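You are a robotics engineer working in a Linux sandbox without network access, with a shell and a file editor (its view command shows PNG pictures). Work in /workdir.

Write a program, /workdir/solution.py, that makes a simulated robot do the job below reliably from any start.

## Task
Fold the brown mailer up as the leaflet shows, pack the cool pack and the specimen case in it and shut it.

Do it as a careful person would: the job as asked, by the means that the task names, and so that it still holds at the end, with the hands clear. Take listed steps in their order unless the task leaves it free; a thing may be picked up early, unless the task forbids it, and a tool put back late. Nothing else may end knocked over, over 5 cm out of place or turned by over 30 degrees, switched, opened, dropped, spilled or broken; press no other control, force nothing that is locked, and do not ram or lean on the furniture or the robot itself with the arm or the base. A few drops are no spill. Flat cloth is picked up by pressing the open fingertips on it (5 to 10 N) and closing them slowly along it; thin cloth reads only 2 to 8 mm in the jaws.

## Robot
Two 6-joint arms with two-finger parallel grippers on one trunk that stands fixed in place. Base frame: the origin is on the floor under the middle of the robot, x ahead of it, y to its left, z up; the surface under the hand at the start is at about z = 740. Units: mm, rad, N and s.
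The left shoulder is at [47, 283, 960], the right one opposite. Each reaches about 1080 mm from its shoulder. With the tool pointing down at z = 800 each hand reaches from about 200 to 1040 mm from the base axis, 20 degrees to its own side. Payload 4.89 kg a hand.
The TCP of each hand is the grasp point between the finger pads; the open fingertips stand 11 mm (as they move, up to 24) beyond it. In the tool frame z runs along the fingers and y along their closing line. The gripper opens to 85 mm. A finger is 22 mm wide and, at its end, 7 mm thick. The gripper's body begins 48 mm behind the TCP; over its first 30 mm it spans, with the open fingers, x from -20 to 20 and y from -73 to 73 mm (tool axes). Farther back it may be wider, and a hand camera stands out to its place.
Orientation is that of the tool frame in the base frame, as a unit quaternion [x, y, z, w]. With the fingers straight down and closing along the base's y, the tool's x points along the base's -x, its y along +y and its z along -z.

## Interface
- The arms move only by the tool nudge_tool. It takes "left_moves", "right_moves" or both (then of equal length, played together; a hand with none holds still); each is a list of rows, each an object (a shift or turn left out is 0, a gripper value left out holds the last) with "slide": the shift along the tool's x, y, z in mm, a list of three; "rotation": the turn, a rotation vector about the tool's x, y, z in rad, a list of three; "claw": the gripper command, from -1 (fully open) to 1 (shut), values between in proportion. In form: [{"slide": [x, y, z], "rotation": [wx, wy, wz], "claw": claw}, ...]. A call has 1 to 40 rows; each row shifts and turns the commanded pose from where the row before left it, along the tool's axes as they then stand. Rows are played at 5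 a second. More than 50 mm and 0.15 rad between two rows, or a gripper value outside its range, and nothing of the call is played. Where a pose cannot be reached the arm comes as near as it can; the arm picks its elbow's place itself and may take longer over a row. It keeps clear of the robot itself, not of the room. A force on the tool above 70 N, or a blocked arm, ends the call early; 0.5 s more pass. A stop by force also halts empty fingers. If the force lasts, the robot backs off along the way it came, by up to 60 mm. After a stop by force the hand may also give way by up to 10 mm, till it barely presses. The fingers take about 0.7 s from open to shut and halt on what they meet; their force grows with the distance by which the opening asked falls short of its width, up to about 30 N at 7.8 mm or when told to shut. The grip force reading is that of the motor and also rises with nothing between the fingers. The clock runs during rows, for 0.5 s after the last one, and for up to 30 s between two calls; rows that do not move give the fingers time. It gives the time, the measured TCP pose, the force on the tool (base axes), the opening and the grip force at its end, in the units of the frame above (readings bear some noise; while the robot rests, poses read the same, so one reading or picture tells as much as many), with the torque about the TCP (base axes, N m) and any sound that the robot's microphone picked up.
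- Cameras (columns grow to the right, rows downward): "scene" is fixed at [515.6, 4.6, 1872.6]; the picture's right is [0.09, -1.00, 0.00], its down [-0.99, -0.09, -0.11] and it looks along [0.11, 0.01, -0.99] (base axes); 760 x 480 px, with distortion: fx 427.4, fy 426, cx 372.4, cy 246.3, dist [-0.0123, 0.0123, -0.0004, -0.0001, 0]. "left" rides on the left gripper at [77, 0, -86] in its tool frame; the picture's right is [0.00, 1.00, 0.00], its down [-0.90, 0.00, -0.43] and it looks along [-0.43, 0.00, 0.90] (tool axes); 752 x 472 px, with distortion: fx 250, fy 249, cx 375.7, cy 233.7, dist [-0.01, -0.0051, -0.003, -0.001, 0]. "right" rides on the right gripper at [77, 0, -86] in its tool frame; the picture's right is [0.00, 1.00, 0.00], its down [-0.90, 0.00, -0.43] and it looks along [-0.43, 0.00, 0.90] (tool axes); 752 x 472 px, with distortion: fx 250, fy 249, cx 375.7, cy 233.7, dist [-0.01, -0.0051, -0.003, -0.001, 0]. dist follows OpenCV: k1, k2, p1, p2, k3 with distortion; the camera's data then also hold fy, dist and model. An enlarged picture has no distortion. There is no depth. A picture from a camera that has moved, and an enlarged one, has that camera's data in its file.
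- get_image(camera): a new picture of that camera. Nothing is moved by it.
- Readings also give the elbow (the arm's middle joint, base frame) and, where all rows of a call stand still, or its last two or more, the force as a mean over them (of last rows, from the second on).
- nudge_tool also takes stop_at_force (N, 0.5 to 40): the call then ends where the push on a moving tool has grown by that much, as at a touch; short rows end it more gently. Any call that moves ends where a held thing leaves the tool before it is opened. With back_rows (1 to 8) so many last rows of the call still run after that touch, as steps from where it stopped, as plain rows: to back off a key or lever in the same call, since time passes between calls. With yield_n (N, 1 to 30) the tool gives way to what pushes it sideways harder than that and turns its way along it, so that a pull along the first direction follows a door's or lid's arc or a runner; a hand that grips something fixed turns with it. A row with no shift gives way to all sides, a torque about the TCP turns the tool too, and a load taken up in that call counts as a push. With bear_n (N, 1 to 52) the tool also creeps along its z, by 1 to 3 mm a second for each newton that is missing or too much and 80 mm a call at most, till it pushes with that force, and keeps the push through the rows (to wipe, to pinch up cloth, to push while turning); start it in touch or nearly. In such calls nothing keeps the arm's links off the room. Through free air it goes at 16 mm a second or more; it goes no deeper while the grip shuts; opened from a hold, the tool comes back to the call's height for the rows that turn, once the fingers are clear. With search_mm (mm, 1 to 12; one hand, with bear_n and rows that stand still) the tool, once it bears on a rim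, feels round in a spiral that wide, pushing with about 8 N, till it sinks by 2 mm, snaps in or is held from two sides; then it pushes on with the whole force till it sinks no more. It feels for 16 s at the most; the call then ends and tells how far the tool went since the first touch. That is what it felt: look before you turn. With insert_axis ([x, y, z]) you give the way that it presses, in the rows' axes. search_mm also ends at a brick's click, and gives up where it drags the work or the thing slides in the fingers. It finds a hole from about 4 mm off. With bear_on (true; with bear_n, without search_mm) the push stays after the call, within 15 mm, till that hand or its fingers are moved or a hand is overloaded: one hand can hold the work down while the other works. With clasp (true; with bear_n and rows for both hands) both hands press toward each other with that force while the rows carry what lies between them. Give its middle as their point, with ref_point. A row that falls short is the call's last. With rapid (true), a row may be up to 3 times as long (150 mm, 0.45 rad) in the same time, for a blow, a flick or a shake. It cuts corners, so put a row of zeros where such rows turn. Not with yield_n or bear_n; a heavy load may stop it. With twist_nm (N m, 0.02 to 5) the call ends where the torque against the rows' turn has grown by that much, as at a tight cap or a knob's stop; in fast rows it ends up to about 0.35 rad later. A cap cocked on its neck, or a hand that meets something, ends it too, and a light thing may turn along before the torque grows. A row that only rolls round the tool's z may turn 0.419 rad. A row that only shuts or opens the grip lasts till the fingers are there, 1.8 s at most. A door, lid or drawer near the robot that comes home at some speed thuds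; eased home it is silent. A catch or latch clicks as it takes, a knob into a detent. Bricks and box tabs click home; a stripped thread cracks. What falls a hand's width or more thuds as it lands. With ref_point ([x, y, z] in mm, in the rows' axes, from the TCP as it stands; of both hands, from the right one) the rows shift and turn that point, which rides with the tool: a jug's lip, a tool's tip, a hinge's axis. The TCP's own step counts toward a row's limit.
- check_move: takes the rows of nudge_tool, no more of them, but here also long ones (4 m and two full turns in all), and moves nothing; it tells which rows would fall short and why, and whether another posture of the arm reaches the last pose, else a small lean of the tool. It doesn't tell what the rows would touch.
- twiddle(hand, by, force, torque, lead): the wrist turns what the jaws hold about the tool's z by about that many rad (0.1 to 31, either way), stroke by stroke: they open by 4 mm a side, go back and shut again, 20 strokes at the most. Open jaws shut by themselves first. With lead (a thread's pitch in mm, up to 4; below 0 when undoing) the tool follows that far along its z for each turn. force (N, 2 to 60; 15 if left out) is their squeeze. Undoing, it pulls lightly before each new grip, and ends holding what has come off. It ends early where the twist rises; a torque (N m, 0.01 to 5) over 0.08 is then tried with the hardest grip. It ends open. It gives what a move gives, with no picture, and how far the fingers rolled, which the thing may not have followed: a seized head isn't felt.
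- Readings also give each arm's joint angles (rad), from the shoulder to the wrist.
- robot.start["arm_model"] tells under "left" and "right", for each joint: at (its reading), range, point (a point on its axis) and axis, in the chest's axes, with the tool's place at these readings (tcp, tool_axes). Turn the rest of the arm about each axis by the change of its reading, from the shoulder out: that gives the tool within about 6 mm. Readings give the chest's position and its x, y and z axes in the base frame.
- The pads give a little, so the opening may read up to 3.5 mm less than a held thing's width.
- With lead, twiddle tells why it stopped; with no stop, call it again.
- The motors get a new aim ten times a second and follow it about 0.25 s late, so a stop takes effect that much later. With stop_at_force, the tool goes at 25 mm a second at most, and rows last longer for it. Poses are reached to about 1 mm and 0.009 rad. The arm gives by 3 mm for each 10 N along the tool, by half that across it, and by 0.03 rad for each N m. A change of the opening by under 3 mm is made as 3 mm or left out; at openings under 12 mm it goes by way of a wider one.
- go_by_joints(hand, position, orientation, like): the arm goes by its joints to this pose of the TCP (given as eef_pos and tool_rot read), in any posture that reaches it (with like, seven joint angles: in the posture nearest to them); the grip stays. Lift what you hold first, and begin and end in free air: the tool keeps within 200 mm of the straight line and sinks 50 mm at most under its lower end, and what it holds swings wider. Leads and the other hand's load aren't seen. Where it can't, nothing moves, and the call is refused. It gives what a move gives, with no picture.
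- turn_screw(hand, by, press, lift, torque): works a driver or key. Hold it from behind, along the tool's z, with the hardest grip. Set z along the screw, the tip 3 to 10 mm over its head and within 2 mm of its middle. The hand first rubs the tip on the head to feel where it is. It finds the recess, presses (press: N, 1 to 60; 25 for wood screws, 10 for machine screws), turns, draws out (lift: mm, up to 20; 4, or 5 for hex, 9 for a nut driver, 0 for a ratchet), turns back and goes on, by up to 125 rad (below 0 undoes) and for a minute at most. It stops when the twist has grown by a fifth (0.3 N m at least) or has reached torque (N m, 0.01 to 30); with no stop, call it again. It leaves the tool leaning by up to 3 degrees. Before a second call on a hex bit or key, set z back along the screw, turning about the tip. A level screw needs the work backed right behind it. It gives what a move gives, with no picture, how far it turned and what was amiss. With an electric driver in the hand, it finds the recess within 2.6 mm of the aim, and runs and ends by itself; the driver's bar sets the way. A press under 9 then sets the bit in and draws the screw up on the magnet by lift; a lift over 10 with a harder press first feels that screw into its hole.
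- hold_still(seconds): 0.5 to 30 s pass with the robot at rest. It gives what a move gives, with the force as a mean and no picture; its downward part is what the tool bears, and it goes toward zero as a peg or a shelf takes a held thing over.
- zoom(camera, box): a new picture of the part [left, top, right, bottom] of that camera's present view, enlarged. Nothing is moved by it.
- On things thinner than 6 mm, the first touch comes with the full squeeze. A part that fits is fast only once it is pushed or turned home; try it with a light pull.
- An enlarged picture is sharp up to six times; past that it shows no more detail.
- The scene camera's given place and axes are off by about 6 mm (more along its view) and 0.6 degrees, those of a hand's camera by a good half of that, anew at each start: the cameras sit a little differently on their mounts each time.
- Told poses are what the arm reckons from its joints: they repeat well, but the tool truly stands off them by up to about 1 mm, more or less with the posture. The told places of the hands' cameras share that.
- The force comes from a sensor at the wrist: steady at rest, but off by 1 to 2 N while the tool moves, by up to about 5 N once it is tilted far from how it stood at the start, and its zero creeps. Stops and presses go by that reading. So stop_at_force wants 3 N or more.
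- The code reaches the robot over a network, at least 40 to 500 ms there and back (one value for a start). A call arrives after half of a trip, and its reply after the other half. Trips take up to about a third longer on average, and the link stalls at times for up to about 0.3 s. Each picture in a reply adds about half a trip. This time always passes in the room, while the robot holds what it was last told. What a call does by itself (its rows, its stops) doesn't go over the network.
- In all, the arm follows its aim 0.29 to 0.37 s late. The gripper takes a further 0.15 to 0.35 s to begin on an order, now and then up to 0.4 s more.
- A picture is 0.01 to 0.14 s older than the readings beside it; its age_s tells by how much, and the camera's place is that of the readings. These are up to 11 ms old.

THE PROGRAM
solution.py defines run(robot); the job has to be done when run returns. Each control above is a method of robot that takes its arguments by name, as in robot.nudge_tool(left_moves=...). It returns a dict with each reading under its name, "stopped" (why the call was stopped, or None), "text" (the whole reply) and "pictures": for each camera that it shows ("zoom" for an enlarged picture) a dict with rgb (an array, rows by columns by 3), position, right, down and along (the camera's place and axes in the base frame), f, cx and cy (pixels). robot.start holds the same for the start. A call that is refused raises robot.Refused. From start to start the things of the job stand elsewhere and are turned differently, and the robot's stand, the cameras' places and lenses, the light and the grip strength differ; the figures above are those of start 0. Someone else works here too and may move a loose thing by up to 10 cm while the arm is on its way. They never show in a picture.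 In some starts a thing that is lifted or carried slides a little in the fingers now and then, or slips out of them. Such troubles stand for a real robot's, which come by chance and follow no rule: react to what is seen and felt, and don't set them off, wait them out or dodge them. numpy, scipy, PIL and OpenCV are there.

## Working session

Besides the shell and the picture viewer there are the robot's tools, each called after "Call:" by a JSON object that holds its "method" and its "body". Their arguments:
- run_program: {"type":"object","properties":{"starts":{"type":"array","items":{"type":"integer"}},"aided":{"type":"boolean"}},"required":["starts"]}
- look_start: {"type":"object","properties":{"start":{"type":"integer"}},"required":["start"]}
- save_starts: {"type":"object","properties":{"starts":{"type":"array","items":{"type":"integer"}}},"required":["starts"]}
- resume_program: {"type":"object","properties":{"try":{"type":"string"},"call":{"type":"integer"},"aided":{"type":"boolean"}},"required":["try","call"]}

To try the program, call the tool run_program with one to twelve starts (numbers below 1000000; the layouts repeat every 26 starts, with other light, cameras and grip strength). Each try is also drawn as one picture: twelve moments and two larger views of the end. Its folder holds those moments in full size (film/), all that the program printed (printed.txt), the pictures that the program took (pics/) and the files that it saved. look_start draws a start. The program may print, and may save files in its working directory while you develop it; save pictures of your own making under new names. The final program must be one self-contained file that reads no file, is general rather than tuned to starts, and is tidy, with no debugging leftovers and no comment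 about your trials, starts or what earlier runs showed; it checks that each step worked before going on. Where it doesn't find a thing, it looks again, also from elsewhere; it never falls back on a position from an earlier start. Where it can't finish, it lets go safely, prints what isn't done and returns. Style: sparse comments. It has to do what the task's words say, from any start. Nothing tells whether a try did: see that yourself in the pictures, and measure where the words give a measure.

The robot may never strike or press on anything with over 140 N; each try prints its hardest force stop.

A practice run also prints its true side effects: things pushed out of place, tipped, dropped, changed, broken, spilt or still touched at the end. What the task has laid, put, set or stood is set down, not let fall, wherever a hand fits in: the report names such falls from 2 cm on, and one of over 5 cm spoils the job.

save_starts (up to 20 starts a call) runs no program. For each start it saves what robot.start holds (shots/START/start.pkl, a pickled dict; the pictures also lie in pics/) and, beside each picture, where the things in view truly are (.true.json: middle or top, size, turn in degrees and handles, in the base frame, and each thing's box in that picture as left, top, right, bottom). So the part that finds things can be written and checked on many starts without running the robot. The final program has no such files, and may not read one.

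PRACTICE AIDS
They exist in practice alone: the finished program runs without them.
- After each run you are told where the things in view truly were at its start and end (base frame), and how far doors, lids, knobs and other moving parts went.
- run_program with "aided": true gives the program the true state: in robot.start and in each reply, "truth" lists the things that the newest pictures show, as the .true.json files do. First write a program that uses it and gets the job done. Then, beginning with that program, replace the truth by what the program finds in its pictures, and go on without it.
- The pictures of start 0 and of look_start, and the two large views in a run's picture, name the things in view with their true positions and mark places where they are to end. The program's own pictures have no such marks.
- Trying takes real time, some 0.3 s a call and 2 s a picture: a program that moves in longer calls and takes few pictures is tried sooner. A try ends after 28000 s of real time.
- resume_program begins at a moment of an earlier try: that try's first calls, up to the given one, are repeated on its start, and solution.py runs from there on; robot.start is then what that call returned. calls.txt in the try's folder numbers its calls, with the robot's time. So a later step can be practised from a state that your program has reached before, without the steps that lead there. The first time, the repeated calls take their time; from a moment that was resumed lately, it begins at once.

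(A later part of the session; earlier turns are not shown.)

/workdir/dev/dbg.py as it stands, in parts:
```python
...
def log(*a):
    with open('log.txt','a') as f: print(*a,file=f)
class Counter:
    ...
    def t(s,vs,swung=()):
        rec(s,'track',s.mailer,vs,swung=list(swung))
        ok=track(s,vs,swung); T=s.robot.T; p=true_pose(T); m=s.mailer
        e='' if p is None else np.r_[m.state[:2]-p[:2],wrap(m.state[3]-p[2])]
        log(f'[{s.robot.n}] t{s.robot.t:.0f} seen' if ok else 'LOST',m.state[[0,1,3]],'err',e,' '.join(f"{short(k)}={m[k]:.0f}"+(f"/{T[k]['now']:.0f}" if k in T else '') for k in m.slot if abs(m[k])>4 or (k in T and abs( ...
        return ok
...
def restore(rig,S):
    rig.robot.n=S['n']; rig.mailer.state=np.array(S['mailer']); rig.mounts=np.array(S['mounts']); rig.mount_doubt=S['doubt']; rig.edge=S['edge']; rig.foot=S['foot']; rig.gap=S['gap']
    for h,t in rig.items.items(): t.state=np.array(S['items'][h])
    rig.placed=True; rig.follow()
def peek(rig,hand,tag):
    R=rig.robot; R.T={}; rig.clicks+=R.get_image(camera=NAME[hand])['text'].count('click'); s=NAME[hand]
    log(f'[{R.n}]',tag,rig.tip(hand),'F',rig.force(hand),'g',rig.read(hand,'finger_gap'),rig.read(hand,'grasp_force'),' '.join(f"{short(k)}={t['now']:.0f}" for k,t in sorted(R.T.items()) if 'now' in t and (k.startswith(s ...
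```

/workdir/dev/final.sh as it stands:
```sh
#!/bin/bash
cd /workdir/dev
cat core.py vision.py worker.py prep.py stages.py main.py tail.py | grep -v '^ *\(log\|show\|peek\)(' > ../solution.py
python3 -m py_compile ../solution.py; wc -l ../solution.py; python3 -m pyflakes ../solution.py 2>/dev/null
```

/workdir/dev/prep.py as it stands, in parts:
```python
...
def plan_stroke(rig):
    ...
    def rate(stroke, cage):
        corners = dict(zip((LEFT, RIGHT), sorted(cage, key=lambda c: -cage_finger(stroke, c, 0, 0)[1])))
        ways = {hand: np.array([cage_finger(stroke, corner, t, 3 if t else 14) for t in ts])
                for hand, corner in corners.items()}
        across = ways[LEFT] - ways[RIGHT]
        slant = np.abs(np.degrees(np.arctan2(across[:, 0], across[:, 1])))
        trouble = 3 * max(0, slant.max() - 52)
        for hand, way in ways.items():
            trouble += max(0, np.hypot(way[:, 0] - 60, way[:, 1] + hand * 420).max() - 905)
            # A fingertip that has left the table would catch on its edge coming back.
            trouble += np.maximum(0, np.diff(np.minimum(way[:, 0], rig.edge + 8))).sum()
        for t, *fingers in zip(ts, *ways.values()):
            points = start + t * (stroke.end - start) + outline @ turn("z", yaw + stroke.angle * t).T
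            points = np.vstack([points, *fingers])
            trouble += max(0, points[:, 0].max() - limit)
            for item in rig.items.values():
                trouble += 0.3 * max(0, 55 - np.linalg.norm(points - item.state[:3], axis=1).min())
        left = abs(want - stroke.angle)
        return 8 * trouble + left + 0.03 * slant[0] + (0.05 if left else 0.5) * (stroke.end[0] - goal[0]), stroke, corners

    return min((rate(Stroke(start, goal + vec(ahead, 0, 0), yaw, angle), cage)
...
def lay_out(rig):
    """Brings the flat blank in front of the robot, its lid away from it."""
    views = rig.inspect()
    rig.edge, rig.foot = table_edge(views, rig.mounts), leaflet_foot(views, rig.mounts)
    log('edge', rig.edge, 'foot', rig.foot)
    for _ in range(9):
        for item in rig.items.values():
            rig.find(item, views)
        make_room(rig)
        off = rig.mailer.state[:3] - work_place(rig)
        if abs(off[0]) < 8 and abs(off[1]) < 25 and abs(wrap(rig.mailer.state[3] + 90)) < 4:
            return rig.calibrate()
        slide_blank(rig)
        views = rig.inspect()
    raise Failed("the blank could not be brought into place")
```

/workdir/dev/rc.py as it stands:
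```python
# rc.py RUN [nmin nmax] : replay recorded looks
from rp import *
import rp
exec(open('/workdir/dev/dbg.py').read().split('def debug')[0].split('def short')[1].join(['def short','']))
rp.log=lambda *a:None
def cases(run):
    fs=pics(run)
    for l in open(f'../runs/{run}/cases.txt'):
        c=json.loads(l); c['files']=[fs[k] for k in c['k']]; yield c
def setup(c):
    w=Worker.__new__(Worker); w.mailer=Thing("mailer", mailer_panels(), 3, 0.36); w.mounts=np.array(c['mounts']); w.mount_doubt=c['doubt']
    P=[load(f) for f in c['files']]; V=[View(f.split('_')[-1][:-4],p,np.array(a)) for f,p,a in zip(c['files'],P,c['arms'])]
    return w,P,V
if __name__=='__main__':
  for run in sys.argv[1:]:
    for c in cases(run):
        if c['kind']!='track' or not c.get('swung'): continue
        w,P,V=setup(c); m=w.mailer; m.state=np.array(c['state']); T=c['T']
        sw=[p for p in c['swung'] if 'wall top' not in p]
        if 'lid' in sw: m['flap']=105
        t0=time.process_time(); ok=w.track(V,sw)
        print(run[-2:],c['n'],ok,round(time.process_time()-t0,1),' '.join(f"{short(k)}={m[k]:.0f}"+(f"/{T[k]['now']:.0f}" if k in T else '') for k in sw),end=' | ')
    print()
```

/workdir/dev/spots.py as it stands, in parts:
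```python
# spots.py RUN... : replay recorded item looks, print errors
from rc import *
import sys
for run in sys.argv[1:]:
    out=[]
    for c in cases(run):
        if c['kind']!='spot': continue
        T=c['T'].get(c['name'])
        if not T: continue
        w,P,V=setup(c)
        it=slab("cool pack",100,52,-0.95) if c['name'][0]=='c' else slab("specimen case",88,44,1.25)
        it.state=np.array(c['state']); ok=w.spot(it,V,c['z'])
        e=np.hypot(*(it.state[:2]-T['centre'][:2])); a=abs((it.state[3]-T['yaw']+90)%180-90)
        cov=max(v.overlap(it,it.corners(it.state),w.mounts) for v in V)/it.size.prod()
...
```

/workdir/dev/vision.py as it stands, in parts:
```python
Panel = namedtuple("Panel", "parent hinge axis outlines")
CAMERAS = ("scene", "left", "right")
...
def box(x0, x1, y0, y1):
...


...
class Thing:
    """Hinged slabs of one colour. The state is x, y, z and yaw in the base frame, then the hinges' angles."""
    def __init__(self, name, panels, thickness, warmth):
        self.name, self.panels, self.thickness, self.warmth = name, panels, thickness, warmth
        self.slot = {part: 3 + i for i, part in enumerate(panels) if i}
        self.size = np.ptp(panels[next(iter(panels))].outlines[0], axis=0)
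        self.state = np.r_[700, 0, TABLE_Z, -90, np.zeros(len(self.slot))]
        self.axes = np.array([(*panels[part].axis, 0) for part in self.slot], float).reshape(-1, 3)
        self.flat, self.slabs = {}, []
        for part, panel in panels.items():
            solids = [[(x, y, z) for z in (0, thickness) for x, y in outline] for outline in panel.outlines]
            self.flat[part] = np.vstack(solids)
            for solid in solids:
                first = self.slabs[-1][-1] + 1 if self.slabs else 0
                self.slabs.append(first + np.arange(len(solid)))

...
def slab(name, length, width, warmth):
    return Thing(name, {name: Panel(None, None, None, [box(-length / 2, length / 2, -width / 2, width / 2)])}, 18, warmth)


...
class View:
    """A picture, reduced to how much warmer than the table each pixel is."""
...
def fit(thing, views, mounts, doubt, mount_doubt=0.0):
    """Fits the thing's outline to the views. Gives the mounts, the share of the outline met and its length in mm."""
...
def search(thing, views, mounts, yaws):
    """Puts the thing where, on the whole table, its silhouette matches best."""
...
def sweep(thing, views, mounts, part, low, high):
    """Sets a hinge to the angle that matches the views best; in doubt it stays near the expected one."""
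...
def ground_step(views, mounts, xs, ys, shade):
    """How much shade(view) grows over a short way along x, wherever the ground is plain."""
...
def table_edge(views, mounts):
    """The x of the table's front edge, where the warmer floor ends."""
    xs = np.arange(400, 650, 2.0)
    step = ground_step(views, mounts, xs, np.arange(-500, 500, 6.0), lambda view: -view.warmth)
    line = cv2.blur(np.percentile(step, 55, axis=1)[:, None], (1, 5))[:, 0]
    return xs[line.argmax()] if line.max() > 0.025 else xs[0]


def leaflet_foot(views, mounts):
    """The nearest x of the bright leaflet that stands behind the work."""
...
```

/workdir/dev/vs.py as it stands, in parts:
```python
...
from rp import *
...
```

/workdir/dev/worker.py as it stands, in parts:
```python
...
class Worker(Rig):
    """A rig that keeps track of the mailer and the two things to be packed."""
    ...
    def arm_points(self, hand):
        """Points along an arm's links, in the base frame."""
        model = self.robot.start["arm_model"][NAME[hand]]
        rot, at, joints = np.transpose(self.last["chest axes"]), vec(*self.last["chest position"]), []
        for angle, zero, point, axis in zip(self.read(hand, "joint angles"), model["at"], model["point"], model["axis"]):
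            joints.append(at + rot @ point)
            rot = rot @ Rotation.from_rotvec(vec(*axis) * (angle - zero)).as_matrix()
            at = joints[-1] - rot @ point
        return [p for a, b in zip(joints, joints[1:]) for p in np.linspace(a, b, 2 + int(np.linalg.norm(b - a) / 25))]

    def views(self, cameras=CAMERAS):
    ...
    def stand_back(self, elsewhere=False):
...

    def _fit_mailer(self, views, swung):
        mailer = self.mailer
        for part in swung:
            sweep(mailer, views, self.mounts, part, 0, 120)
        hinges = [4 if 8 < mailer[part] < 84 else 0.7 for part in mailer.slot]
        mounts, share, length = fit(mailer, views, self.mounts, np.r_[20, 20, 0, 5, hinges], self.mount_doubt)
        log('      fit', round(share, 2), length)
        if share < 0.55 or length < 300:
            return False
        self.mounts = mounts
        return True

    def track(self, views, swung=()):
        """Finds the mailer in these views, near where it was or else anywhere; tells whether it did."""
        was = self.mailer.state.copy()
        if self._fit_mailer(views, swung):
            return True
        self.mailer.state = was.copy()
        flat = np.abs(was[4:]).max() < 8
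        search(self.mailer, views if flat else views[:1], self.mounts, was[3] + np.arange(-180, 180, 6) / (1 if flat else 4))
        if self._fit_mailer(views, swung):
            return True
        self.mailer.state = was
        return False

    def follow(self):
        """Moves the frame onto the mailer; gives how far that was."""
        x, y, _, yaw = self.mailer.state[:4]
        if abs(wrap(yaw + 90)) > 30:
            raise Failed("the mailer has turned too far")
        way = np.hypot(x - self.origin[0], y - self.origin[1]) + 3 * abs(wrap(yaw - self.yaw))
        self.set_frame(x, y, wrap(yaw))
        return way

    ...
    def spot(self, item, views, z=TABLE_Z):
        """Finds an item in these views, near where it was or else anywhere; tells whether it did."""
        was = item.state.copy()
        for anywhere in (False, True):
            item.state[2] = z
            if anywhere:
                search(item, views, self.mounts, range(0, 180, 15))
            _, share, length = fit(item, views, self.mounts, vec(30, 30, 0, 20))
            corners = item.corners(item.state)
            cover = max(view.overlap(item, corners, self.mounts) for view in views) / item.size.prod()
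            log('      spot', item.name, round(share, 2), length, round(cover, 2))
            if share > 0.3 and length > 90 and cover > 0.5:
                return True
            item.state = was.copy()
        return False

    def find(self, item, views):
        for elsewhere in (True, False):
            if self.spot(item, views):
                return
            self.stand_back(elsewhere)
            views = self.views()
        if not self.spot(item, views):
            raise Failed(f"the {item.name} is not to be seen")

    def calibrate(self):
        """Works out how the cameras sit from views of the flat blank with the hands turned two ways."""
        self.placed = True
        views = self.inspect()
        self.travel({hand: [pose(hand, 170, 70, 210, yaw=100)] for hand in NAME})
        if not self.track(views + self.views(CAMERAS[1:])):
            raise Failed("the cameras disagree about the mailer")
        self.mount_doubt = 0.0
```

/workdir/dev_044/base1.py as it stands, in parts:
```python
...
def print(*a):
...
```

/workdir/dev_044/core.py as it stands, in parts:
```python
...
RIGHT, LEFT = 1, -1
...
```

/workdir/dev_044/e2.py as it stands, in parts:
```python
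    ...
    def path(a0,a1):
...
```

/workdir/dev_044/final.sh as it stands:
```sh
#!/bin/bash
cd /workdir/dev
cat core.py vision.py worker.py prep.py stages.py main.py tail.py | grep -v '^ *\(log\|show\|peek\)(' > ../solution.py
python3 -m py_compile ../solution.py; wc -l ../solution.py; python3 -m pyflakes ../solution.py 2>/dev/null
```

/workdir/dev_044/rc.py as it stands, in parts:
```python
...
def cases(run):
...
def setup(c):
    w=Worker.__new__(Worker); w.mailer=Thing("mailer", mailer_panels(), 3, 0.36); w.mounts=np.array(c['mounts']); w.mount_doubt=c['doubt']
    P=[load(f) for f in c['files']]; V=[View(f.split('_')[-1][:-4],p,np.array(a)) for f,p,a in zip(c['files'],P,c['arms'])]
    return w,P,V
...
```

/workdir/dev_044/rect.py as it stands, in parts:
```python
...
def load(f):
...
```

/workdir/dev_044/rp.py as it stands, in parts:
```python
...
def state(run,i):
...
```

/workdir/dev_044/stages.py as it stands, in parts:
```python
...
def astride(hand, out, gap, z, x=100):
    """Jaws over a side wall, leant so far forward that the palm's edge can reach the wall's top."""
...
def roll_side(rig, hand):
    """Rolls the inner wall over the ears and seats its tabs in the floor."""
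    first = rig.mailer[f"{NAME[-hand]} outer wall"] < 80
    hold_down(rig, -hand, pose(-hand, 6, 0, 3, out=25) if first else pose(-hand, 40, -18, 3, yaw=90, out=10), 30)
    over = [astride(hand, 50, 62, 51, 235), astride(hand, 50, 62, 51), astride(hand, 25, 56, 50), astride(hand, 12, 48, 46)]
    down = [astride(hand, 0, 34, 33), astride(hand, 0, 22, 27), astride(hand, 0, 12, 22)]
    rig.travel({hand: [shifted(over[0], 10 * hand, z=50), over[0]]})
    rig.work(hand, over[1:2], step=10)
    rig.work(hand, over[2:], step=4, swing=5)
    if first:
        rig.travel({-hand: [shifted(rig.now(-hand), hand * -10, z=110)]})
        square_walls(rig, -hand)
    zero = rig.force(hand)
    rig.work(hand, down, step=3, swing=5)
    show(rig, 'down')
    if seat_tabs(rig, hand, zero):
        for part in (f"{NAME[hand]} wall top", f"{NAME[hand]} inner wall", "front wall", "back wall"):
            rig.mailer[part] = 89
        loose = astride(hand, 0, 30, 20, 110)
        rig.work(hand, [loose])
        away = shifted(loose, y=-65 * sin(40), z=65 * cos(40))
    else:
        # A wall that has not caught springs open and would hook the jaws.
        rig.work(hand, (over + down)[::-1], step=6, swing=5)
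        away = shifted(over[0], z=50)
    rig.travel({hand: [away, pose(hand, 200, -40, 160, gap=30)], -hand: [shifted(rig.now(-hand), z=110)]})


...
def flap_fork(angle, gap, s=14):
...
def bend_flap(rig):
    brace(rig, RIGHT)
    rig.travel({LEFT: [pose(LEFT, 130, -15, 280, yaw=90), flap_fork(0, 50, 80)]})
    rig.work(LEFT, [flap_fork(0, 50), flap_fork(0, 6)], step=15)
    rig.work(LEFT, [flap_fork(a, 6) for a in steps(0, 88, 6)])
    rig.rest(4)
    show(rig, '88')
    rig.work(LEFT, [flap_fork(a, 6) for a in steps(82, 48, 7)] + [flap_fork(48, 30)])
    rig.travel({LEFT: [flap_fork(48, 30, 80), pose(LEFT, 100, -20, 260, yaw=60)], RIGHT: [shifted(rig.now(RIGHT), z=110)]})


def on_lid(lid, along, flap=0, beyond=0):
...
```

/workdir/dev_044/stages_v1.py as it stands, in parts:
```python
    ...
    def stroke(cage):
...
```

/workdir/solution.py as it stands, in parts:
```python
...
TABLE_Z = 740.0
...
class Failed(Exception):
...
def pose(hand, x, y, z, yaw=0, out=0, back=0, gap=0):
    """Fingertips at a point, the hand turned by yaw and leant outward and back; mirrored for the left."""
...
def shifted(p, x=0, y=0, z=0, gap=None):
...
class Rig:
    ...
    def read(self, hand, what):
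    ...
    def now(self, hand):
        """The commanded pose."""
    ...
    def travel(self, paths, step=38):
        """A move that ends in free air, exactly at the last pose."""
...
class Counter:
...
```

View /tmp/a.png

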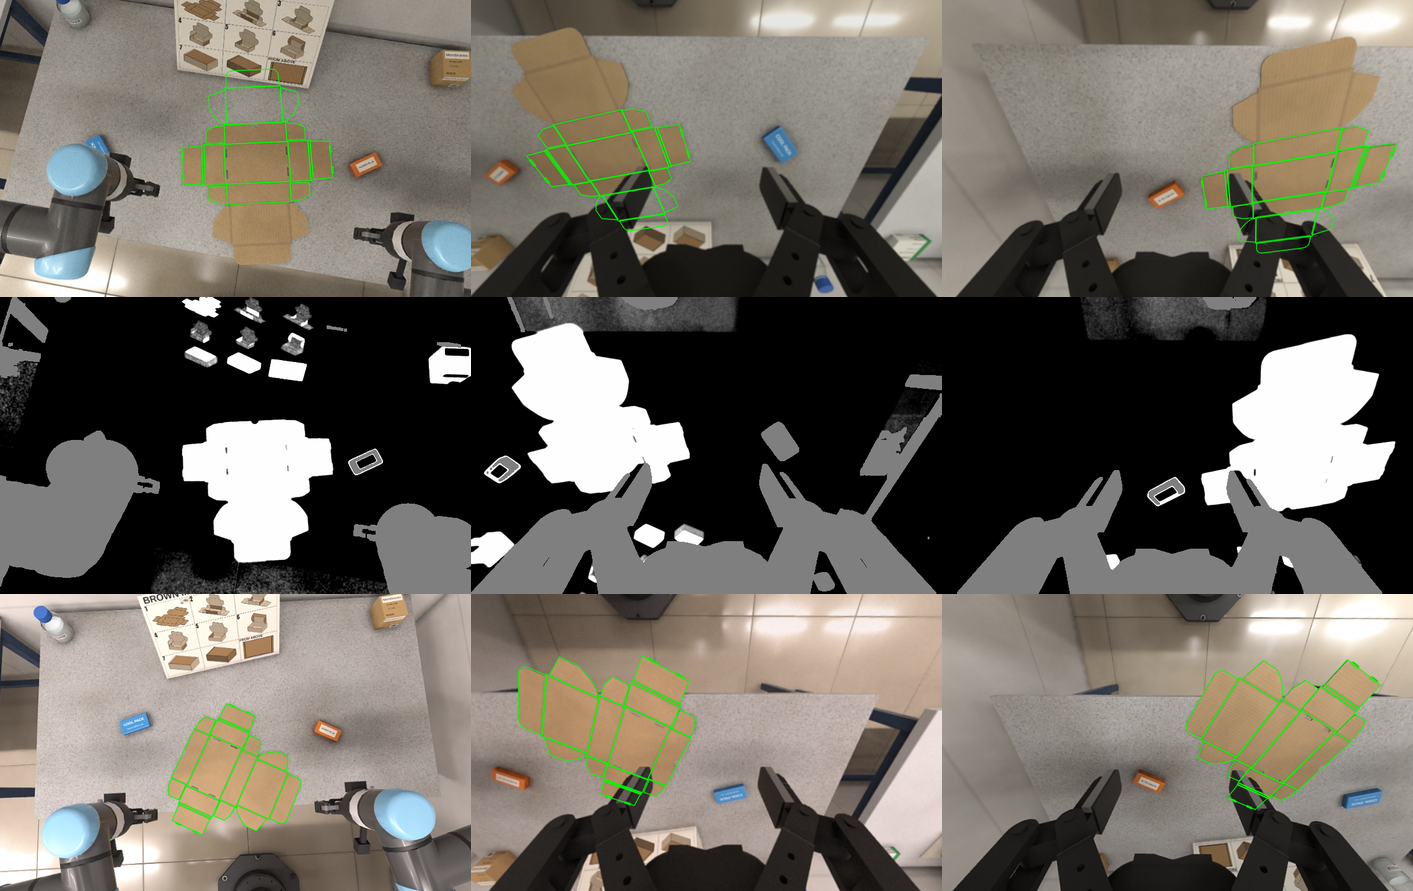

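```bash
cd /workdir/dev; grep -h "^      fit" ../runs/04[34]_*/log.txt | awk '{print $2}' | sort -n | uniq -c | tr '\n' ';' | sed 's/  */ /g'; echo; grep -h -A1 "^      fit 0\.[3-8]" ../runs/04[34]_*/log.txt | sed 's/  */ /g' | cut -c1-120 | head -30
cat > /tmp/e.py <<'E'
import sys; sys.path.insert(0,'/workdir/dev')
from rc import *
import pickle,os
LAY=json.load(open('layouts.json'))
sets=[]
for n in os.listdir('../shots'):
    S=pickle.load(open(f'../shots/{n}/start.pkl','rb'))
    class R: start=S
    w=Worker(R); arms=w.arm_points(LEFT)+w.arm_points(RIGHT)
    sets.append((int(n),[View(c,S['pictures'][c],arms) for c in CAMERAS]))
    if len(sets)>100: break
def gen():
    yield from sets
    for r in sorted(glob.glob('../runs/04[34]_*')):
        r=r.split('/')[-1]; c=next(cases(r)); yield int(r.split('start')[1]),setup(c)[2]
xs = np.arange(400, 650, 2.0); res={}
for n,V in gen():
    step = ground_step(V, np.zeros(18), xs, np.arange(-500, 500, 6.0), lambda view: -view.warmth)
    e=LAY[str(n%26)]['edge']
    for nm,line in dict(p55=np.percentile(step,55,axis=1),p70=np.percentile(step,70,axis=1),p80=np.percentile(step,80,axis=1),mean=np.clip(step,-.1,.1).mean(1)).items():
        line=cv2.blur(line[:,None],(1,5))[:,0]; near=np.abs(xs-e)<25
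        res.setdefault(nm,[]).append((abs(xs[line.argmax()]-e),line[near].max(),line[~near].max(),line[near].max()/max(1e-3,line[~near].max())))
for k,v in res.items():
    v=np.array(v); print(k,len(v),'err',v[:,0].max(),'peak min',v[:,1].min().round(3),'other max',v[:,2].max().round(3),'ratio min',v[:,3].min().round(1))
E
python3 /tmp/e.py
```

```text
 1 0.03; 2 0.04; 1 0.05; 1 0.06; 1 0.08; 2 0.09; 1 0.1; 1 0.11; 1 0.12; 1 0.14; 2 0.15; 1 0.16; 1 0.18; 1 0.31; 1 0.67; 1 0.71; 1 0.74; 1 0.78; 1 0.79; 1 0.83; 3 0.85; 3 0.86; 2 0.87; 1 0.88; 3 0.89; 3 0.9; 12 0.91; 25 0.92; 36 0.93; 69 0.94; 124 0.95; 165 0.96; 138 0.97; 70 0.98; 25 0.99; 5 1.0;
 fit 0.89 846
[60] t91 seen [635.9 2.8 -89.9] err [-0.1 -0.5 0.1] rw=28
--
 fit 0.85 1032
[81] t135 seen [636.8 3.2 -89.6] err [-0.2 -0.8 0.4] bw=48/47 rw=30
--
 fit 0.78 948
[114] t207 seen [637.2 3.5 -89.7] err [-0.4 0.5 0.1] bw=80/76 riw=41 rw=34
--
 fit 0.89 2382
[149] t275 seen [636. 5.2 -89.3] err [ 0.3 -0.1 -0.2] fw=91 bw=76 riw=40/40 rw=33/32 liw=39/39
--
 fit 0.71 990
[174] t331 seen [634.9 6. -88.9] err [-1.1 1. 0.1] fw=77/74 bw=73/71 riw=38/40 rfe=87/87 rbe=80/84 rw=32/44 liw=39/39
--
 fit 0.89 1044
[212] t408 seen [636.4 5.9 -89.4] err [-0.6 0.6 -0.2] fw=75/72 bw=75/72 row=43/40 riw=33/32 rfe=86/87 rbe=84/84 rw=45/44
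--
 fit 0.74 774
[268] t502 seen [637.1 7.3 -89.3] err [-0.3 0.6 -0.2] fw=88/87 bw=90/88 row=89/90 rwt=90/87 riw=89/92 rfe=85 rbe=83/90 r
--
 fit 0.85 1206
[384] t680 seen [639.2 6.3 -88.9] err [ 0.2 -0.7 0. ] fw=89/89 bw=90/90 row=90/90 rwt=93/87 riw=89/92 rfe=83 rbe=84 rw=9
--
 fit 0.85 1284
[405] t726 seen [639.8 6.2 -88.8] err [ 0.5 -0.8 -0.1] fw=89/90 bw=91/90 row=91/90 rwt=93/87 riw=89/92 rfe=82 rbe=84 rw=
--
 fit 0.87 1308
[420] t761 seen [640.3 6.4 -88.7] err [ 0.3 -0.6 0.2] fw=89/90 bw=91/90 flap=44/43 row=91/90 rwt=94/87 riw=89/92 rfe=82 
--
p55 77 err 10.0 peak min 0.004 other max 0.04 ratio min 1.1
p70 77 err 10.0 peak min 0.06 other max 0.044 ratio min 2.3
p80 77 err 10.0 peak min 0.079 other max 0.064 ratio min 2.0
mean 77 err 8.0 peak min 0.03 other max 0.029 ratio min 2.2
```

```bash
cd /workdir/dev; python3 - <<'E'
p=open('vision.py').read()
p=p.replace("np.percentile(step, 55, axis=1)","np.percentile(step, 70, axis=1)")
p=p.replace("return xs[line.argmax()] if line.max() > 0.025 else xs[0]","return xs[line.argmax()] if line.max() > 0.035 else None")
p=p.replace("""        self.state = np.r_[700, 0, TABLE_Z, -90, np.zeros(len(self.slot))]
""","""        self.state, self.known = np.r_[700, 0, TABLE_Z, -90, np.zeros(len(self.slot))], False
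""")
p=p.replace("""    return Thing(name, {name: Panel(None, None, None, [box(-length / 2, length / 2, -width / 2, width / 2)])}, 18, warmth)
""","""    outline = box(-length / 2, length / 2, -width / 2, width / 2)
    return Thing(name, {name: Panel(None, None, None, [outline])}, 18, warmth)
""")
open('vision.py','w').write(p)

p=open('worker.py').read()
a=p.index("    def _fit_mailer"); b=p.index("    def follow")
p=p[:a]+'''    def track(self, views, swung=()):
        """Finds the mailer in these views, near where it was or else anywhere; tells whether it did."""
        mailer, was = self.mailer, self.mailer.state.copy()
        flat = np.abs(was[4:]).max() < 8
        for anywhere in (False, True)[not mailer.known:]:
            if anywhere:
                yaws = np.arange(-180, 180, 6) if flat else was[3] + np.arange(-45, 45, 3)
                search(mailer, views if flat else views[:1], self.mounts, yaws)
            for part in swung:
                sweep(mailer, views, self.mounts, part, 0, 120)
            hinges = [4 if 8 < mailer[part] < 84 else 0.7 for part in mailer.slot]
            mounts, share, length = fit(mailer, views, self.mounts, np.r_[20, 20, 0, 5, hinges], self.mount_doubt)
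            log('      fit', round(share, 2), length)
            if share > (0.7 if flat else 0.55) and length > 300:
                self.mounts, mailer.known = mounts, True
                return True
            mailer.state = was.copy()
        return False

'''+p[b:]
p=p.replace("""        for anywhere in (False, True):
            item.state[2] = z
""","""        for anywhere in (False, True)[not item.known:]:
            item.state[2] = z
""")
p=p.replace("""            if share > 0.3 and length > 90 and cover > 0.5:
                return True
""","""            if share > 0.3 and length > 90 and cover > 0.5:
                item.known = True
                return True
""")
a=p.index("    def find("); b=p.index("    def calibrate")
p=p[:a]+'''    def look_for(self, what, finder, views):
        """What finder makes of these views or, failing that, of new ones from two other places."""
        found = finder(views)
        for elsewhere in (True, False):
            if not found:
                self.stand_back(elsewhere)
                found = finder(self.views())
        if not found:
            raise Failed(f"the {what} is not to be seen")
        return found

    def find(self, item, views):
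        self.look_for(item.name, lambda views: self.spot(item, views), views)

'''+p[b:]
p=p.replace("""        for angle, zero, point, axis in zip(self.read(hand, "joint angles"), model["at"], model["point"], model["axis"]):
""","""        angles = self.read(hand, "joint angles")
        for angle, zero, point, axis in zip(angles, model["at"], model["point"], model["axis"]):
""")
open('worker.py','w').write(p)

p=open('prep.py').read()
p=p.replace("""    rig.edge, rig.foot = table_edge(views, rig.mounts), leaflet_foot(views, rig.mounts)
""","""    rig.edge = rig.look_for("table's edge", lambda views: table_edge(views, rig.mounts), views)
    rig.foot = leaflet_foot(views, rig.mounts)
""")
p=p.replace("""        left = abs(want - stroke.angle)
        return 8 * trouble + left + 0.03 * slant[0] + (0.05 if left else 0.5) * (stroke.end[0] - goal[0]), stroke, corners
""","""        to_turn, to_pull = abs(want - stroke.angle), stroke.end[0] - goal[0]
        return 8 * trouble + to_turn + 0.03 * slant[0] + (0.05 if to_turn else 0.5) * to_pull, stroke, corners
""")
open('prep.py','w').write(p)

p=open('stages.py').read()
p=p.replace("""    over = [astride(hand, 50, 62, 51, 235), astride(hand, 50, 62, 51), astride(hand, 25, 56, 50), astride(hand, 12, 48, 46)]
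""","""    over = [astride(hand, 50, 62, 51, 235), astride(hand, 50, 62, 51),
            astride(hand, 25, 56, 50), astride(hand, 12, 48, 46)]
""")
p=p.replace("""    rig.travel({LEFT: [flap_fork(48, 30, 80), pose(LEFT, 100, -20, 260, yaw=60)], RIGHT: [shifted(rig.now(RIGHT), z=110)]})
""","""    rig.travel({LEFT: [flap_fork(48, 30, 80), pose(LEFT, 100, -20, 260, yaw=60)],
                RIGHT: [shifted(rig.now(RIGHT), z=110)]})
""")
open('stages.py','w').write(p)
p=open('dbg.py').read()
p=p.replace("    rig.placed=True; rig.follow()\n","    rig.placed=True; rig.follow()\n    for t in (rig.mailer,*rig.items.values()): t.known=True\n")
open('dbg.py','w').write(p)
p=open('rc.py').read()
p=p.replace("w.mounts=np.array(c['mounts']);","w.mailer.known=c['n']>4; w.mounts=np.array(c['mounts']);")
open('rc.py','w').write(p)
p=open('spots.py').read()
p=p.replace("it.state=np.array(c['state']);","it.state=np.array(c['state']); it.known=it.state[0]!=700;")
open('spots.py','w').write(p)
E
(python3 vs.py $(seq 1040 1059) $(seq 0 9) > /tmp/v1.txt 2>&1 & python3 vs.py $(seq 1066 1085) $(seq 10 19) > /tmp/v2.txt 2>&1; wait); cat /tmp/v1.txt /tmp/v2.txt | awk '{split($6,e,"/"); split($8,f,"/"); if($2!=1||$3>6||$4>1||(e[1]-e[2])^2>64||(f[1]-f[2])^2>400||$10!=1||$11>8||$14!=1||$15>8) print} END {print NR}'; python3 rc.py 044_start29 | sed 's/True [0-9.]* //g'; ./final.sh;  awk 'length>120' ../solution.py
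```

```text
60
29 62 rw=32/34 | 29 83 bw=48 | 29 98 bw=77 | 29 118 riw=39/40 | 29 138 liw=41/40 | 29 161 fw=90 | 29 181 rbe=84/84 rfe=87/87 | 29 201 lbe=87/84 lfe=90/86 | 29 218 row=40/40 | 29 234 low=38/39 | 29 266 row=90/90 | 29 293 low=90/90 | 29 368 rw=98/95 | 29 391 lw=99/96 | 29 406 flap=51/50 | 29 425 lid=92/90 flap=85/89 | 
1221 ../solution.py
```

```bash
cd /workdir; python3 - <<'E'
import ast,re,collections
src=open('solution.py').read(); t=ast.parse(src)
words=collections.Counter(re.findall(r'[A-Za-z_]\w*',src))
print('once:',[n.name for n in ast.walk(t) if isinstance(n,(ast.FunctionDef,ast.ClassDef)) and words[n.name]<2], [x.id for n in t.body if isinstance(n,ast.Assign) for g in n.targets for x in ast.walk(g) if isinstance(x,ast.Name) and words[x.id]<2])
for f in ast.walk(t):
    if isinstance(f,ast.FunctionDef):
        st={n.id for n in ast.walk(f) if isinstance(n,ast.Name) and isinstance(n.ctx,ast.Store)}|{a.arg for a in f.args.args}
        ld={n.id for n in ast.walk(f) if isinstance(n,ast.Name) and isinstance(n.ctx,ast.Load)}
        if st-ld-{'_','self'}: print(f.name,st-ld-{'_','self'})
print([l for l in src.split('\n') if l.strip().startswith('#')])
print(re.findall(r'open\(|truth|pickle|import \w+',src), '\n\n\n\n' in src)
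E
sed -n '/^def let_go/,$p' solution.py | head -42; cat dev/fake.py | head -70
```

```text
once: ['run', '__getitem__', '__setitem__'] []
["# The mailer's frame: origin on the table under the middle of its floor, x to the right,", '# y toward the lid, z up. A hand is +1 (right) or -1 (left). Lengths in mm, angles in degrees.', '                # Card that slides out between the jaws reads as a lost load.', '# How far each camera may sit off its told place (mm) and axes (degrees).', '                # The print on the packed things is white.', '# Inside corners of the flat blank; fingertips in two opposite ones cage it.', '    # The blank trails the fingers by their slack.', '            # A fingertip that has left the table would catch on its edge coming back.', '        # A wall that has not caught springs open and would hook the jaws.']
['import re', 'import namedtuple', 'import cv2', 'import numpy', 'import KDTree', 'import Rotation'] False
def let_go(rig):
    """Sets down what is held, loosens the jaws and draws both hands off the work."""
    for hand in NAME:
        rig.sync(hand)
    if rig.load:
        rig.touch(rig.load, (0, 0, -90), 3)
        rig.load = None
    for hand in NAME:
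        gap = rig.read(hand, "finger_gap")
        loose = shifted(rig.now(hand), gap=min(85, gap + 20) if gap > 1 else 0)
        back = shifted(loose, *(-60 * loose.rot[:, 2]))
        rig.move({hand: [loose, loose, back, shifted(back, z=60)]}, step=15)


def until(rig, action, goals, tries=3):
    """Repeats an action until it is seen to have worked; goals gives hinges' (usual, least) angles."""
    checked = {part: least for part, (_, least) in goals.items() if least}
    for _ in range(tries):
        trouble = None
        try:
            action()
        except Failed as why:
            trouble = why
            let_go(rig)
        for part, (usual, _) in goals.items():
            rig.mailer[part] = usual
        rig.inspect(checked)
        short = [part for part, least in checked.items() if rig.mailer[part] < least]
        if not short and (checked or not trouble):
            return
    raise trouble or Failed(f"the {short[0]} stands at only {rig.mailer[short[0]]:.0f} degrees")


def steps_of(rig):
    """The job as a list of (what it does, action, goals)."""
    job = [("lay the blank out", lambda: lay_out(rig), {}),
           ("bend a wing", lambda: bend_wing(rig), {"right wing": (32, 22)}),
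           ("lift the lid", lambda: lift_lid(rig), {"back wall": (48, 36)}),
           ("fold the back wall", lambda: crease_back_wall(rig), {"back wall": (77, 69)})]

    def both(what, action, goals):
        for hand, side in NAME.items():
import sys
sys.argv+=['']
exec(open('/workdir/dev/geo.py').read()); geo_panels=panels
def log(*a): pass
def show(*a): pass
for f in('vision','worker','prep','stages','main'): exec(open(f'/workdir/dev/{f}.py').read())
KEY={'front wall':'fw','back wall':'bw','lid':'lid','flap':'flap'}
for s in('right','left'):
    for k,v in(('outer wall','ow'),('wall top','wt'),('inner wall','iw'),('front ear','fe'),('back ear','be'),('wing','lw')): KEY[f'{s} {k}']=s[0]+v
class Rob:
    start={f'{s}_{k}':v for s,y in(('left',250),('right',-250)) for k,v in(('finger_gap',0),('eef_pos',[600,y,1000]),('tool_rot',[0,1,0,0]),('force',[0,0,0]))}
    start['text']='click'; start['stopped']=None
low=[]
class Fake(Worker):
    kind='move'; tag=''; n=0
    def move(self,paths,step=38,swing=8,**o):
        S={h:self._sample(h,p,min(step,15),swing) for h,p in paths.items()}
        real=max(len(self._sample(h,p,step,swing)) for h,p in paths.items()); self.n+=real*0.2+0.8
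        S={h:self._sample(h,p,step,swing) for h,p in paths.items()}
        pts=points(geo_panels(**{KEY[k]:self.mailer[k] for k in self.mailer.slot}),5)
        worst={}
        for i in range(max(map(len,S.values()))):
            for h,p in S.items(): self._row(h,p[min(i,len(p)-1)])
            for h in S:
                p=self.now(h); q=hand_points(p); low.append(q[q[:,2]<24])
                if self.kind=='travel':
                    for k,(d,n) in clearance(p,pts).items():
                        if d<5 and k!='table' and d<worst.get((h,k),(99,))[0]: worst[h,k]=(round(d),n,i,np.round(p.tip))
            d,n=between(self.now(LEFT),self.now(RIGHT))
            if d<15 and d<worst.get('hands',(99,))[0]: worst['hands']=(round(d),n,i,np.round(self.now(LEFT).tip),np.round(self.now(RIGHT).tip))
        if worst:
            import inspect
            fr=[f for f in inspect.stack() if f.function not in('move','travel','work','<dictcomp>')][0]
            print('  ',self.kind,fr.function,fr.lineno,worst)
        return True
    def travel(self,paths,step=38):
        self.kind='travel'; self.move(paths,step); self.kind='move'
    def measured(self,h): return self.aim[h] if h in self.aim else Worker.measured(self,h)
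    def rest(self,s=0.6): self.n+=s
    def views(self,c=CAMERAS): self.pics=getattr(self,'pics',0)+len(c); return []
    def track(self,v,s=()): return True
    def spot(self,*a): return True
    def force(self,h): self.k=getattr(self,'k',0)+1; return vec(0,0,0)
    def read(self,h,w): return self.gap.get(h,0)+9 if w=='finger_gap' and h in self.gap else Worker.read(self,h,w)
rig=Fake(Rob()); rig.set_frame(636,0,-90); rig.mailer.state[:4]=636,0,740,-90
rig.items[LEFT].state[:4]=780,400,740,0; rig.items[RIGHT].state[:4]=780,-400,740,0
rig.stand_back()
for what,action,goals in steps_of(rig)[1:]:
    print(what,round(rig.n)); 
    if 'pack' in what: keep=len(low)
    action()
    if 'pack' in what: del low[keep:]
    if goals is not None: rig.inspect({p:u for p,(u,_) in goals.items()})
print(rig.n,rig.pics)
P=np.vstack(low)
for y in range(-150,260,25):
    m=(P[:,1]>=y)&(P[:,1]<y+25)
    if m.any(): print(y,P[m,0].min().round(),P[m,0].max().round())
```

```bash
cd /workdir; rm -rf dev_045; cp -r dev dev_045; cp solution.py dev_045/solution_final.py; md5sum solution.py
```

```text
3f8edb9c51672e67a3e63da6b503b3ad  solution.py
```

Call:
{"method": "run_program", "body": {"starts": [20,21,22,23,24,25,61,45,57,60,64,66], "aided": false}}

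```text
start 20: the program ran to its end; ended at 849 s after 428 calls; force stops 0; side effects: none; picture: runs/047_start20/film.png
truly, at the start (base frame, mm): brown mailer middle [606.0, 48.0, 741.0], turned -107.0 degrees; cool pack middle [674.0, 324.0, 749.0], turned -172.0 degrees; brown mailer inside top [610.0, 47.0, 743.0], turned -107.0 degrees; specimen case middle [637.0, -302.0, 749.0], turned 96.0 degrees; brown mailer left inner wall middle [663.0, 236.0, 741.0], turned to 0.0 degrees (shut 90.0, open 0.0); brown mailer left wall top middle [653.0, 204.0, 741.0], turned to 0.0 degrees (shut 90.0, open 0.0); brown mailer left outer wall middle [644.0, 171.0, 741.0], turned to 0.0 degrees (shut 90.0, open 0.0); brown mailer left back ear middle [729.0, 139.0, 741.0], turned to 0.0 degrees (shut 90.0, open 0.0); brown mailer left front ear middle [555.0, 191.0, 741.0], turned to -0.0 degrees (shut 90.0, open 0.0); brown mailer right lid wing middle [750.0, -110.0, 741.0], turned to 0.0 degrees (shut 90.0, open 0.0); brown mailer right back ear middle [658.0, -95.0, 741.0], turned to 0.0 degrees (shut 90.0, open 0.0); brown mailer right inner wall middle [550.0, -140.0, 741.0], turned to 0.0 degrees (shut 90.0, open 0.0); brown mailer left lid wing middle [814.0, 100.0, 741.0], turned to 0.0 degrees (shut 90.0, open 0.0); brown mailer right wall top middle [559.0, -108.0, 741.0], turned to 0.0 degrees (shut 90.0, open 0.0); brown mailer right outer wall middle [569.0, -76.0, 741.0], turned to 0.0 degrees (shut 90.0, open 0.0); brown mailer back wall middle [695.0, 21.0, 741.0], turned to -0.0 degrees (shut 90.0, open 0.0)
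truly, at the end (base frame, mm): brown mailer middle [640.0, -3.0, 741.0], turned -90.0 degrees; brown mailer left wall top middle [639.0, 92.0, 803.0], turned to 88.8 degrees (shut 90.0, open 0.0); brown mailer right wall top middle [640.0, -99.0, 802.0], turned to 91.5 degrees (shut 90.0, open 0.0); brown mailer left outer wall middle [639.0, 95.0, 772.0], turned to 89.6 degrees (shut 90.0, open 0.0); brown mailer right outer wall middle [640.0, -102.0, 772.0], turned to 89.6 degrees (shut 90.0, open 0.0); brown mailer left lid wing middle [639.0, 82.0, 778.0], turned to 95.2 degrees (shut 90.0, open 0.0); brown mailer left inner wall middle [639.0, 88.0, 773.0], turned to 90.5 degrees (shut 90.0, open 0.0); brown mailer right lid wing middle [640.0, -89.0, 778.0], turned to 94.5 degrees (shut 90.0, open 0.0); brown mailer right inner wall middle [640.0, -95.0, 772.0], turned to 87.8 degrees (shut 90.0, open 0.0); brown mailer lid middle [640.0, -3.0, 800.0], turned to 90.9 degrees (shut 90.0, open 0.0); brown mailer front wall middle [578.0, -4.0, 772.0], turned to 89.2 degrees (shut 90.0, open 0.0); brown mailer tuck flap middle [581.0, -4.0, 771.0], turned to 88.7 degrees (shut 90.0, open 0.0); brown mailer back wall middle [700.0, -3.0, 772.0], turned to 91.2 degrees (shut 90.0, open 0.0)
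truly, parts that move: brown mailer left inner wall turns from 90 (shut) to 0 (open) degrees: 0 at the start, 0 to 125.2 on the way, 90.5 at the end; brown mailer left wall top turns from 90 (shut) to 0 (open) degrees: 0 at the start, -1.2 to 90.1 on the way, 88.8 at the end; brown mailer left outer wall turns from 90 (shut) to 0 (open) degrees: 0 at the start, -0.1 to 90.5 on the way, 89.6 at the end; brown mailer left back ear turns from 90 (shut) to 0 (open) degrees: 0 at the start, -1.9 to 145.5 on the way, 89.5 at the end; brown mailer left front ear turns from 90 (shut) to 0 (open) degrees: -0 at the start, -0 to 150.6 on the way, 89.5 at the end; brown mailer right lid wing turns from 90 (shut) to 0 (open) degrees: 0 at the start, 0 to 160.4 on the way, 94.5 at the end; brown mailer right back ear turns from 90 (shut) to 0 (open) degrees: 0 at the start, -1.9 to 145.9 on the way, 89.5 at the end; brown mailer right inner wall turns from 90 (shut) to 0 (open) degrees: 0 at the start, 0 to 122.7 on the way, 87.8 at the end
The mailer is folded, packed and shut.

start 21: the program ran to its end; ended at 775 s after 437 calls; force stops 0; side effects: none; picture: runs/047_start21/film.png
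truly, at the start (base frame, mm): brown mailer middle [743.0, 40.0, 741.0], turned -140.0 degrees; cool pack middle [673.0, 306.0, 749.0], turned -79.0 degrees; brown mailer inside top [746.0, 37.0, 743.0], turned -140.0 degrees; specimen case middle [737.0, -369.0, 749.0], turned -131.0 degrees; brown mailer left front ear middle [780.0, 188.0, 741.0], turned to -0.0 degrees (shut 90.0, open 0.0); brown mailer front wall middle [685.0, 110.0, 741.0], turned to 0.0 degrees (shut 90.0, open 0.0); brown mailer right inner wall middle [592.0, -85.0, 741.0], turned to 0.0 degrees (shut 90.0, open 0.0); brown mailer right lid wing middle [776.0, -171.0, 741.0], turned to 0.0 degrees (shut 90.0, open 0.0); brown mailer right back ear middle [707.0, -108.0, 741.0], turned to 0.0 degrees (shut 90.0, open 0.0); brown mailer left outer wall middle [843.0, 122.0, 741.0], turned to 0.0 degrees (shut 90.0, open 0.0); brown mailer left wall top middle [869.0, 144.0, 741.0], turned to 0.0 degrees (shut 90.0, open 0.0); brown mailer right wall top middle [618.0, -64.0, 741.0], turned to 0.0 degrees (shut 90.0, open 0.0); brown mailer left inner wall middle [894.0, 165.0, 741.0], turned to 0.0 degrees (shut 90.0, open 0.0); brown mailer right outer wall middle [644.0, -43.0, 741.0], turned to 0.0 degrees (shut 90.0, open 0.0); brown mailer right front ear middle [591.0, 32.0, 741.0], turned to -0.0 degrees (shut 90.0, open 0.0)
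truly, at the end (base frame, mm): brown mailer left wall top middle [643.0, 98.0, 803.0], turned to 90.1 degrees (shut 90.0, open 0.0); brown mailer right wall top middle [641.0, -92.0, 802.0], turned to 90.5 degrees (shut 90.0, open 0.0); brown mailer right outer wall middle [641.0, -96.0, 772.0], turned to 89.5 degrees (shut 90.0, open 0.0); brown mailer left outer wall middle [643.0, 101.0, 772.0], turned to 89.6 degrees (shut 90.0, open 0.0); brown mailer right lid wing middle [641.0, -83.0, 778.0], turned to 94.2 degrees (shut 90.0, open 0.0); brown mailer left lid wing middle [643.0, 88.0, 778.0], turned to 94.6 degrees (shut 90.0, open 0.0); brown mailer left inner wall middle [643.0, 94.0, 772.0], turned to 89.3 degrees (shut 90.0, open 0.0); brown mailer right inner wall middle [641.0, -89.0, 772.0], turned to 88.8 degrees (shut 90.0, open 0.0); brown mailer lid middle [642.0, 3.0, 801.0], turned to 90.4 degrees (shut 90.0, open 0.0); brown mailer tuck flap middle [583.0, 3.0, 772.0], turned to 89.2 degrees (shut 90.0, open 0.0); brown mailer front wall middle [580.0, 4.0, 772.0], turned to 89.2 degrees (shut 90.0, open 0.0); brown mailer back wall middle [703.0, 2.0, 772.0], turned to 91.2 degrees (shut 90.0, open 0.0)
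truly, parts that move: brown mailer left front ear turns from 90 (shut) to 0 (open) degrees: -0 at the start, -0 to 149.8 on the way, 89.5 at the end; brown mailer front wall turns from 90 (shut) to 0 (open) degrees: 0 at the start, 0 to 132.3 on the way, 89.2 at the end; brown mailer right inner wall turns from 90 (shut) to 0 (open) degrees: 0 at the start, 0 to 123.6 on the way, 88.8 at the end; brown mailer right lid wing turns from 90 (shut) to 0 (open) degrees: 0 at the start, 0 to 160 on the way, 94.2 at the end; brown mailer right back ear turns from 90 (shut) to 0 (open) degrees: 0 at the start, -1.4 to 144.7 on the way, 89.5 at the end; brown mailer left outer wall turns from 90 (shut) to 0 (open) degrees: 0 at the start, -0.1 to 90.5 on the way, 89.6 at the end; brown mailer left wall top turns from 90 (shut) to 0 (open) degrees: 0 at the start, -1 to 91.3 on the way, 90.1 at the end; brown mailer right wall top turns from 90 (shut) to 0 (open) degrees: 0 at the start, -0.8 to 91.6 on the way, 90.5 at the end
The mailer is folded, packed and shut.

start 22: the program ran to its end; ended at 782 s after 439 calls; force stops 0; side effects: none; picture: runs/047_start22/film.png
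truly, at the start (base frame, mm): brown mailer middle [766.0, 58.0, 741.0], turned -135.0 degrees; cool pack middle [933.0, 327.0, 749.0], turned -79.0 degrees; brown mailer inside top [769.0, 55.0, 743.0], turned -135.0 degrees; specimen case middle [619.0, -352.0, 749.0], turned 120.0 degrees; brown mailer right inner wall middle [626.0, -80.0, 741.0], turned to 0.0 degrees (shut 90.0, open 0.0); brown mailer right wall top middle [650.0, -57.0, 741.0], turned to 0.0 degrees (shut 90.0, open 0.0); brown mailer right back ear middle [742.0, -93.0, 741.0], turned to 0.0 degrees (shut 90.0, open 0.0); brown mailer right outer wall middle [674.0, -33.0, 741.0], turned to 0.0 degrees (shut 90.0, open 0.0); brown mailer right lid wing middle [817.0, -150.0, 741.0], turned to 0.0 degrees (shut 90.0, open 0.0); brown mailer left front ear middle [789.0, 208.0, 741.0], turned to -0.0 degrees (shut 90.0, open 0.0); brown mailer front wall middle [701.0, 123.0, 741.0], turned to 0.0 degrees (shut 90.0, open 0.0); brown mailer right front ear middle [615.0, 36.0, 741.0], turned to -0.0 degrees (shut 90.0, open 0.0); brown mailer back wall middle [831.0, -8.0, 741.0], turned to -0.0 degrees (shut 90.0, open 0.0); brown mailer left outer wall middle [857.0, 148.0, 741.0], turned to 0.0 degrees (shut 90.0, open 0.0); brown mailer lid middle [894.0, -72.0, 741.0], turned to -0.0 degrees (shut 90.0, open 0.0); brown mailer left wall top middle [882.0, 172.0, 741.0], turned to 0.0 degrees (shut 90.0, open 0.0)
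truly, at the end (base frame, mm): brown mailer middle [645.0, 2.0, 741.0], turned -91.0 degrees; brown mailer left wall top middle [646.0, 97.0, 803.0], turned to 89.5 degrees (shut 90.0, open 0.0); brown mailer right wall top middle [643.0, -93.0, 802.0], turned to 90.5 degrees (shut 90.0, open 0.0); brown mailer left outer wall middle [646.0, 100.0, 772.0], turned to 89.6 degrees (shut 90.0, open 0.0); brown mailer right outer wall middle [643.0, -97.0, 772.0], turned to 89.5 degrees (shut 90.0, open 0.0); brown mailer right lid wing middle [644.0, -84.0, 778.0], turned to 94.2 degrees (shut 90.0, open 0.0); brown mailer left lid wing middle [646.0, 86.0, 778.0], turned to 96.1 degrees (shut 90.0, open 0.0); brown mailer left inner wall middle [646.0, 93.0, 773.0], turned to 89.9 degrees (shut 90.0, open 0.0); brown mailer right inner wall middle [643.0, -90.0, 772.0], turned to 88.9 degrees (shut 90.0, open 0.0); brown mailer lid middle [645.0, 2.0, 800.0], turned to 91.0 degrees (shut 90.0, open 0.0); brown mailer front wall middle [583.0, 3.0, 772.0], turned to 89.2 degrees (shut 90.0, open 0.0); brown mailer tuck flap middle [586.0, 3.0, 771.0], turned to 88.6 degrees (shut 90.0, open 0.0); brown mailer back wall middle [706.0, 1.0, 772.0], turned to 91.2 degrees (shut 90.0, open 0.0)
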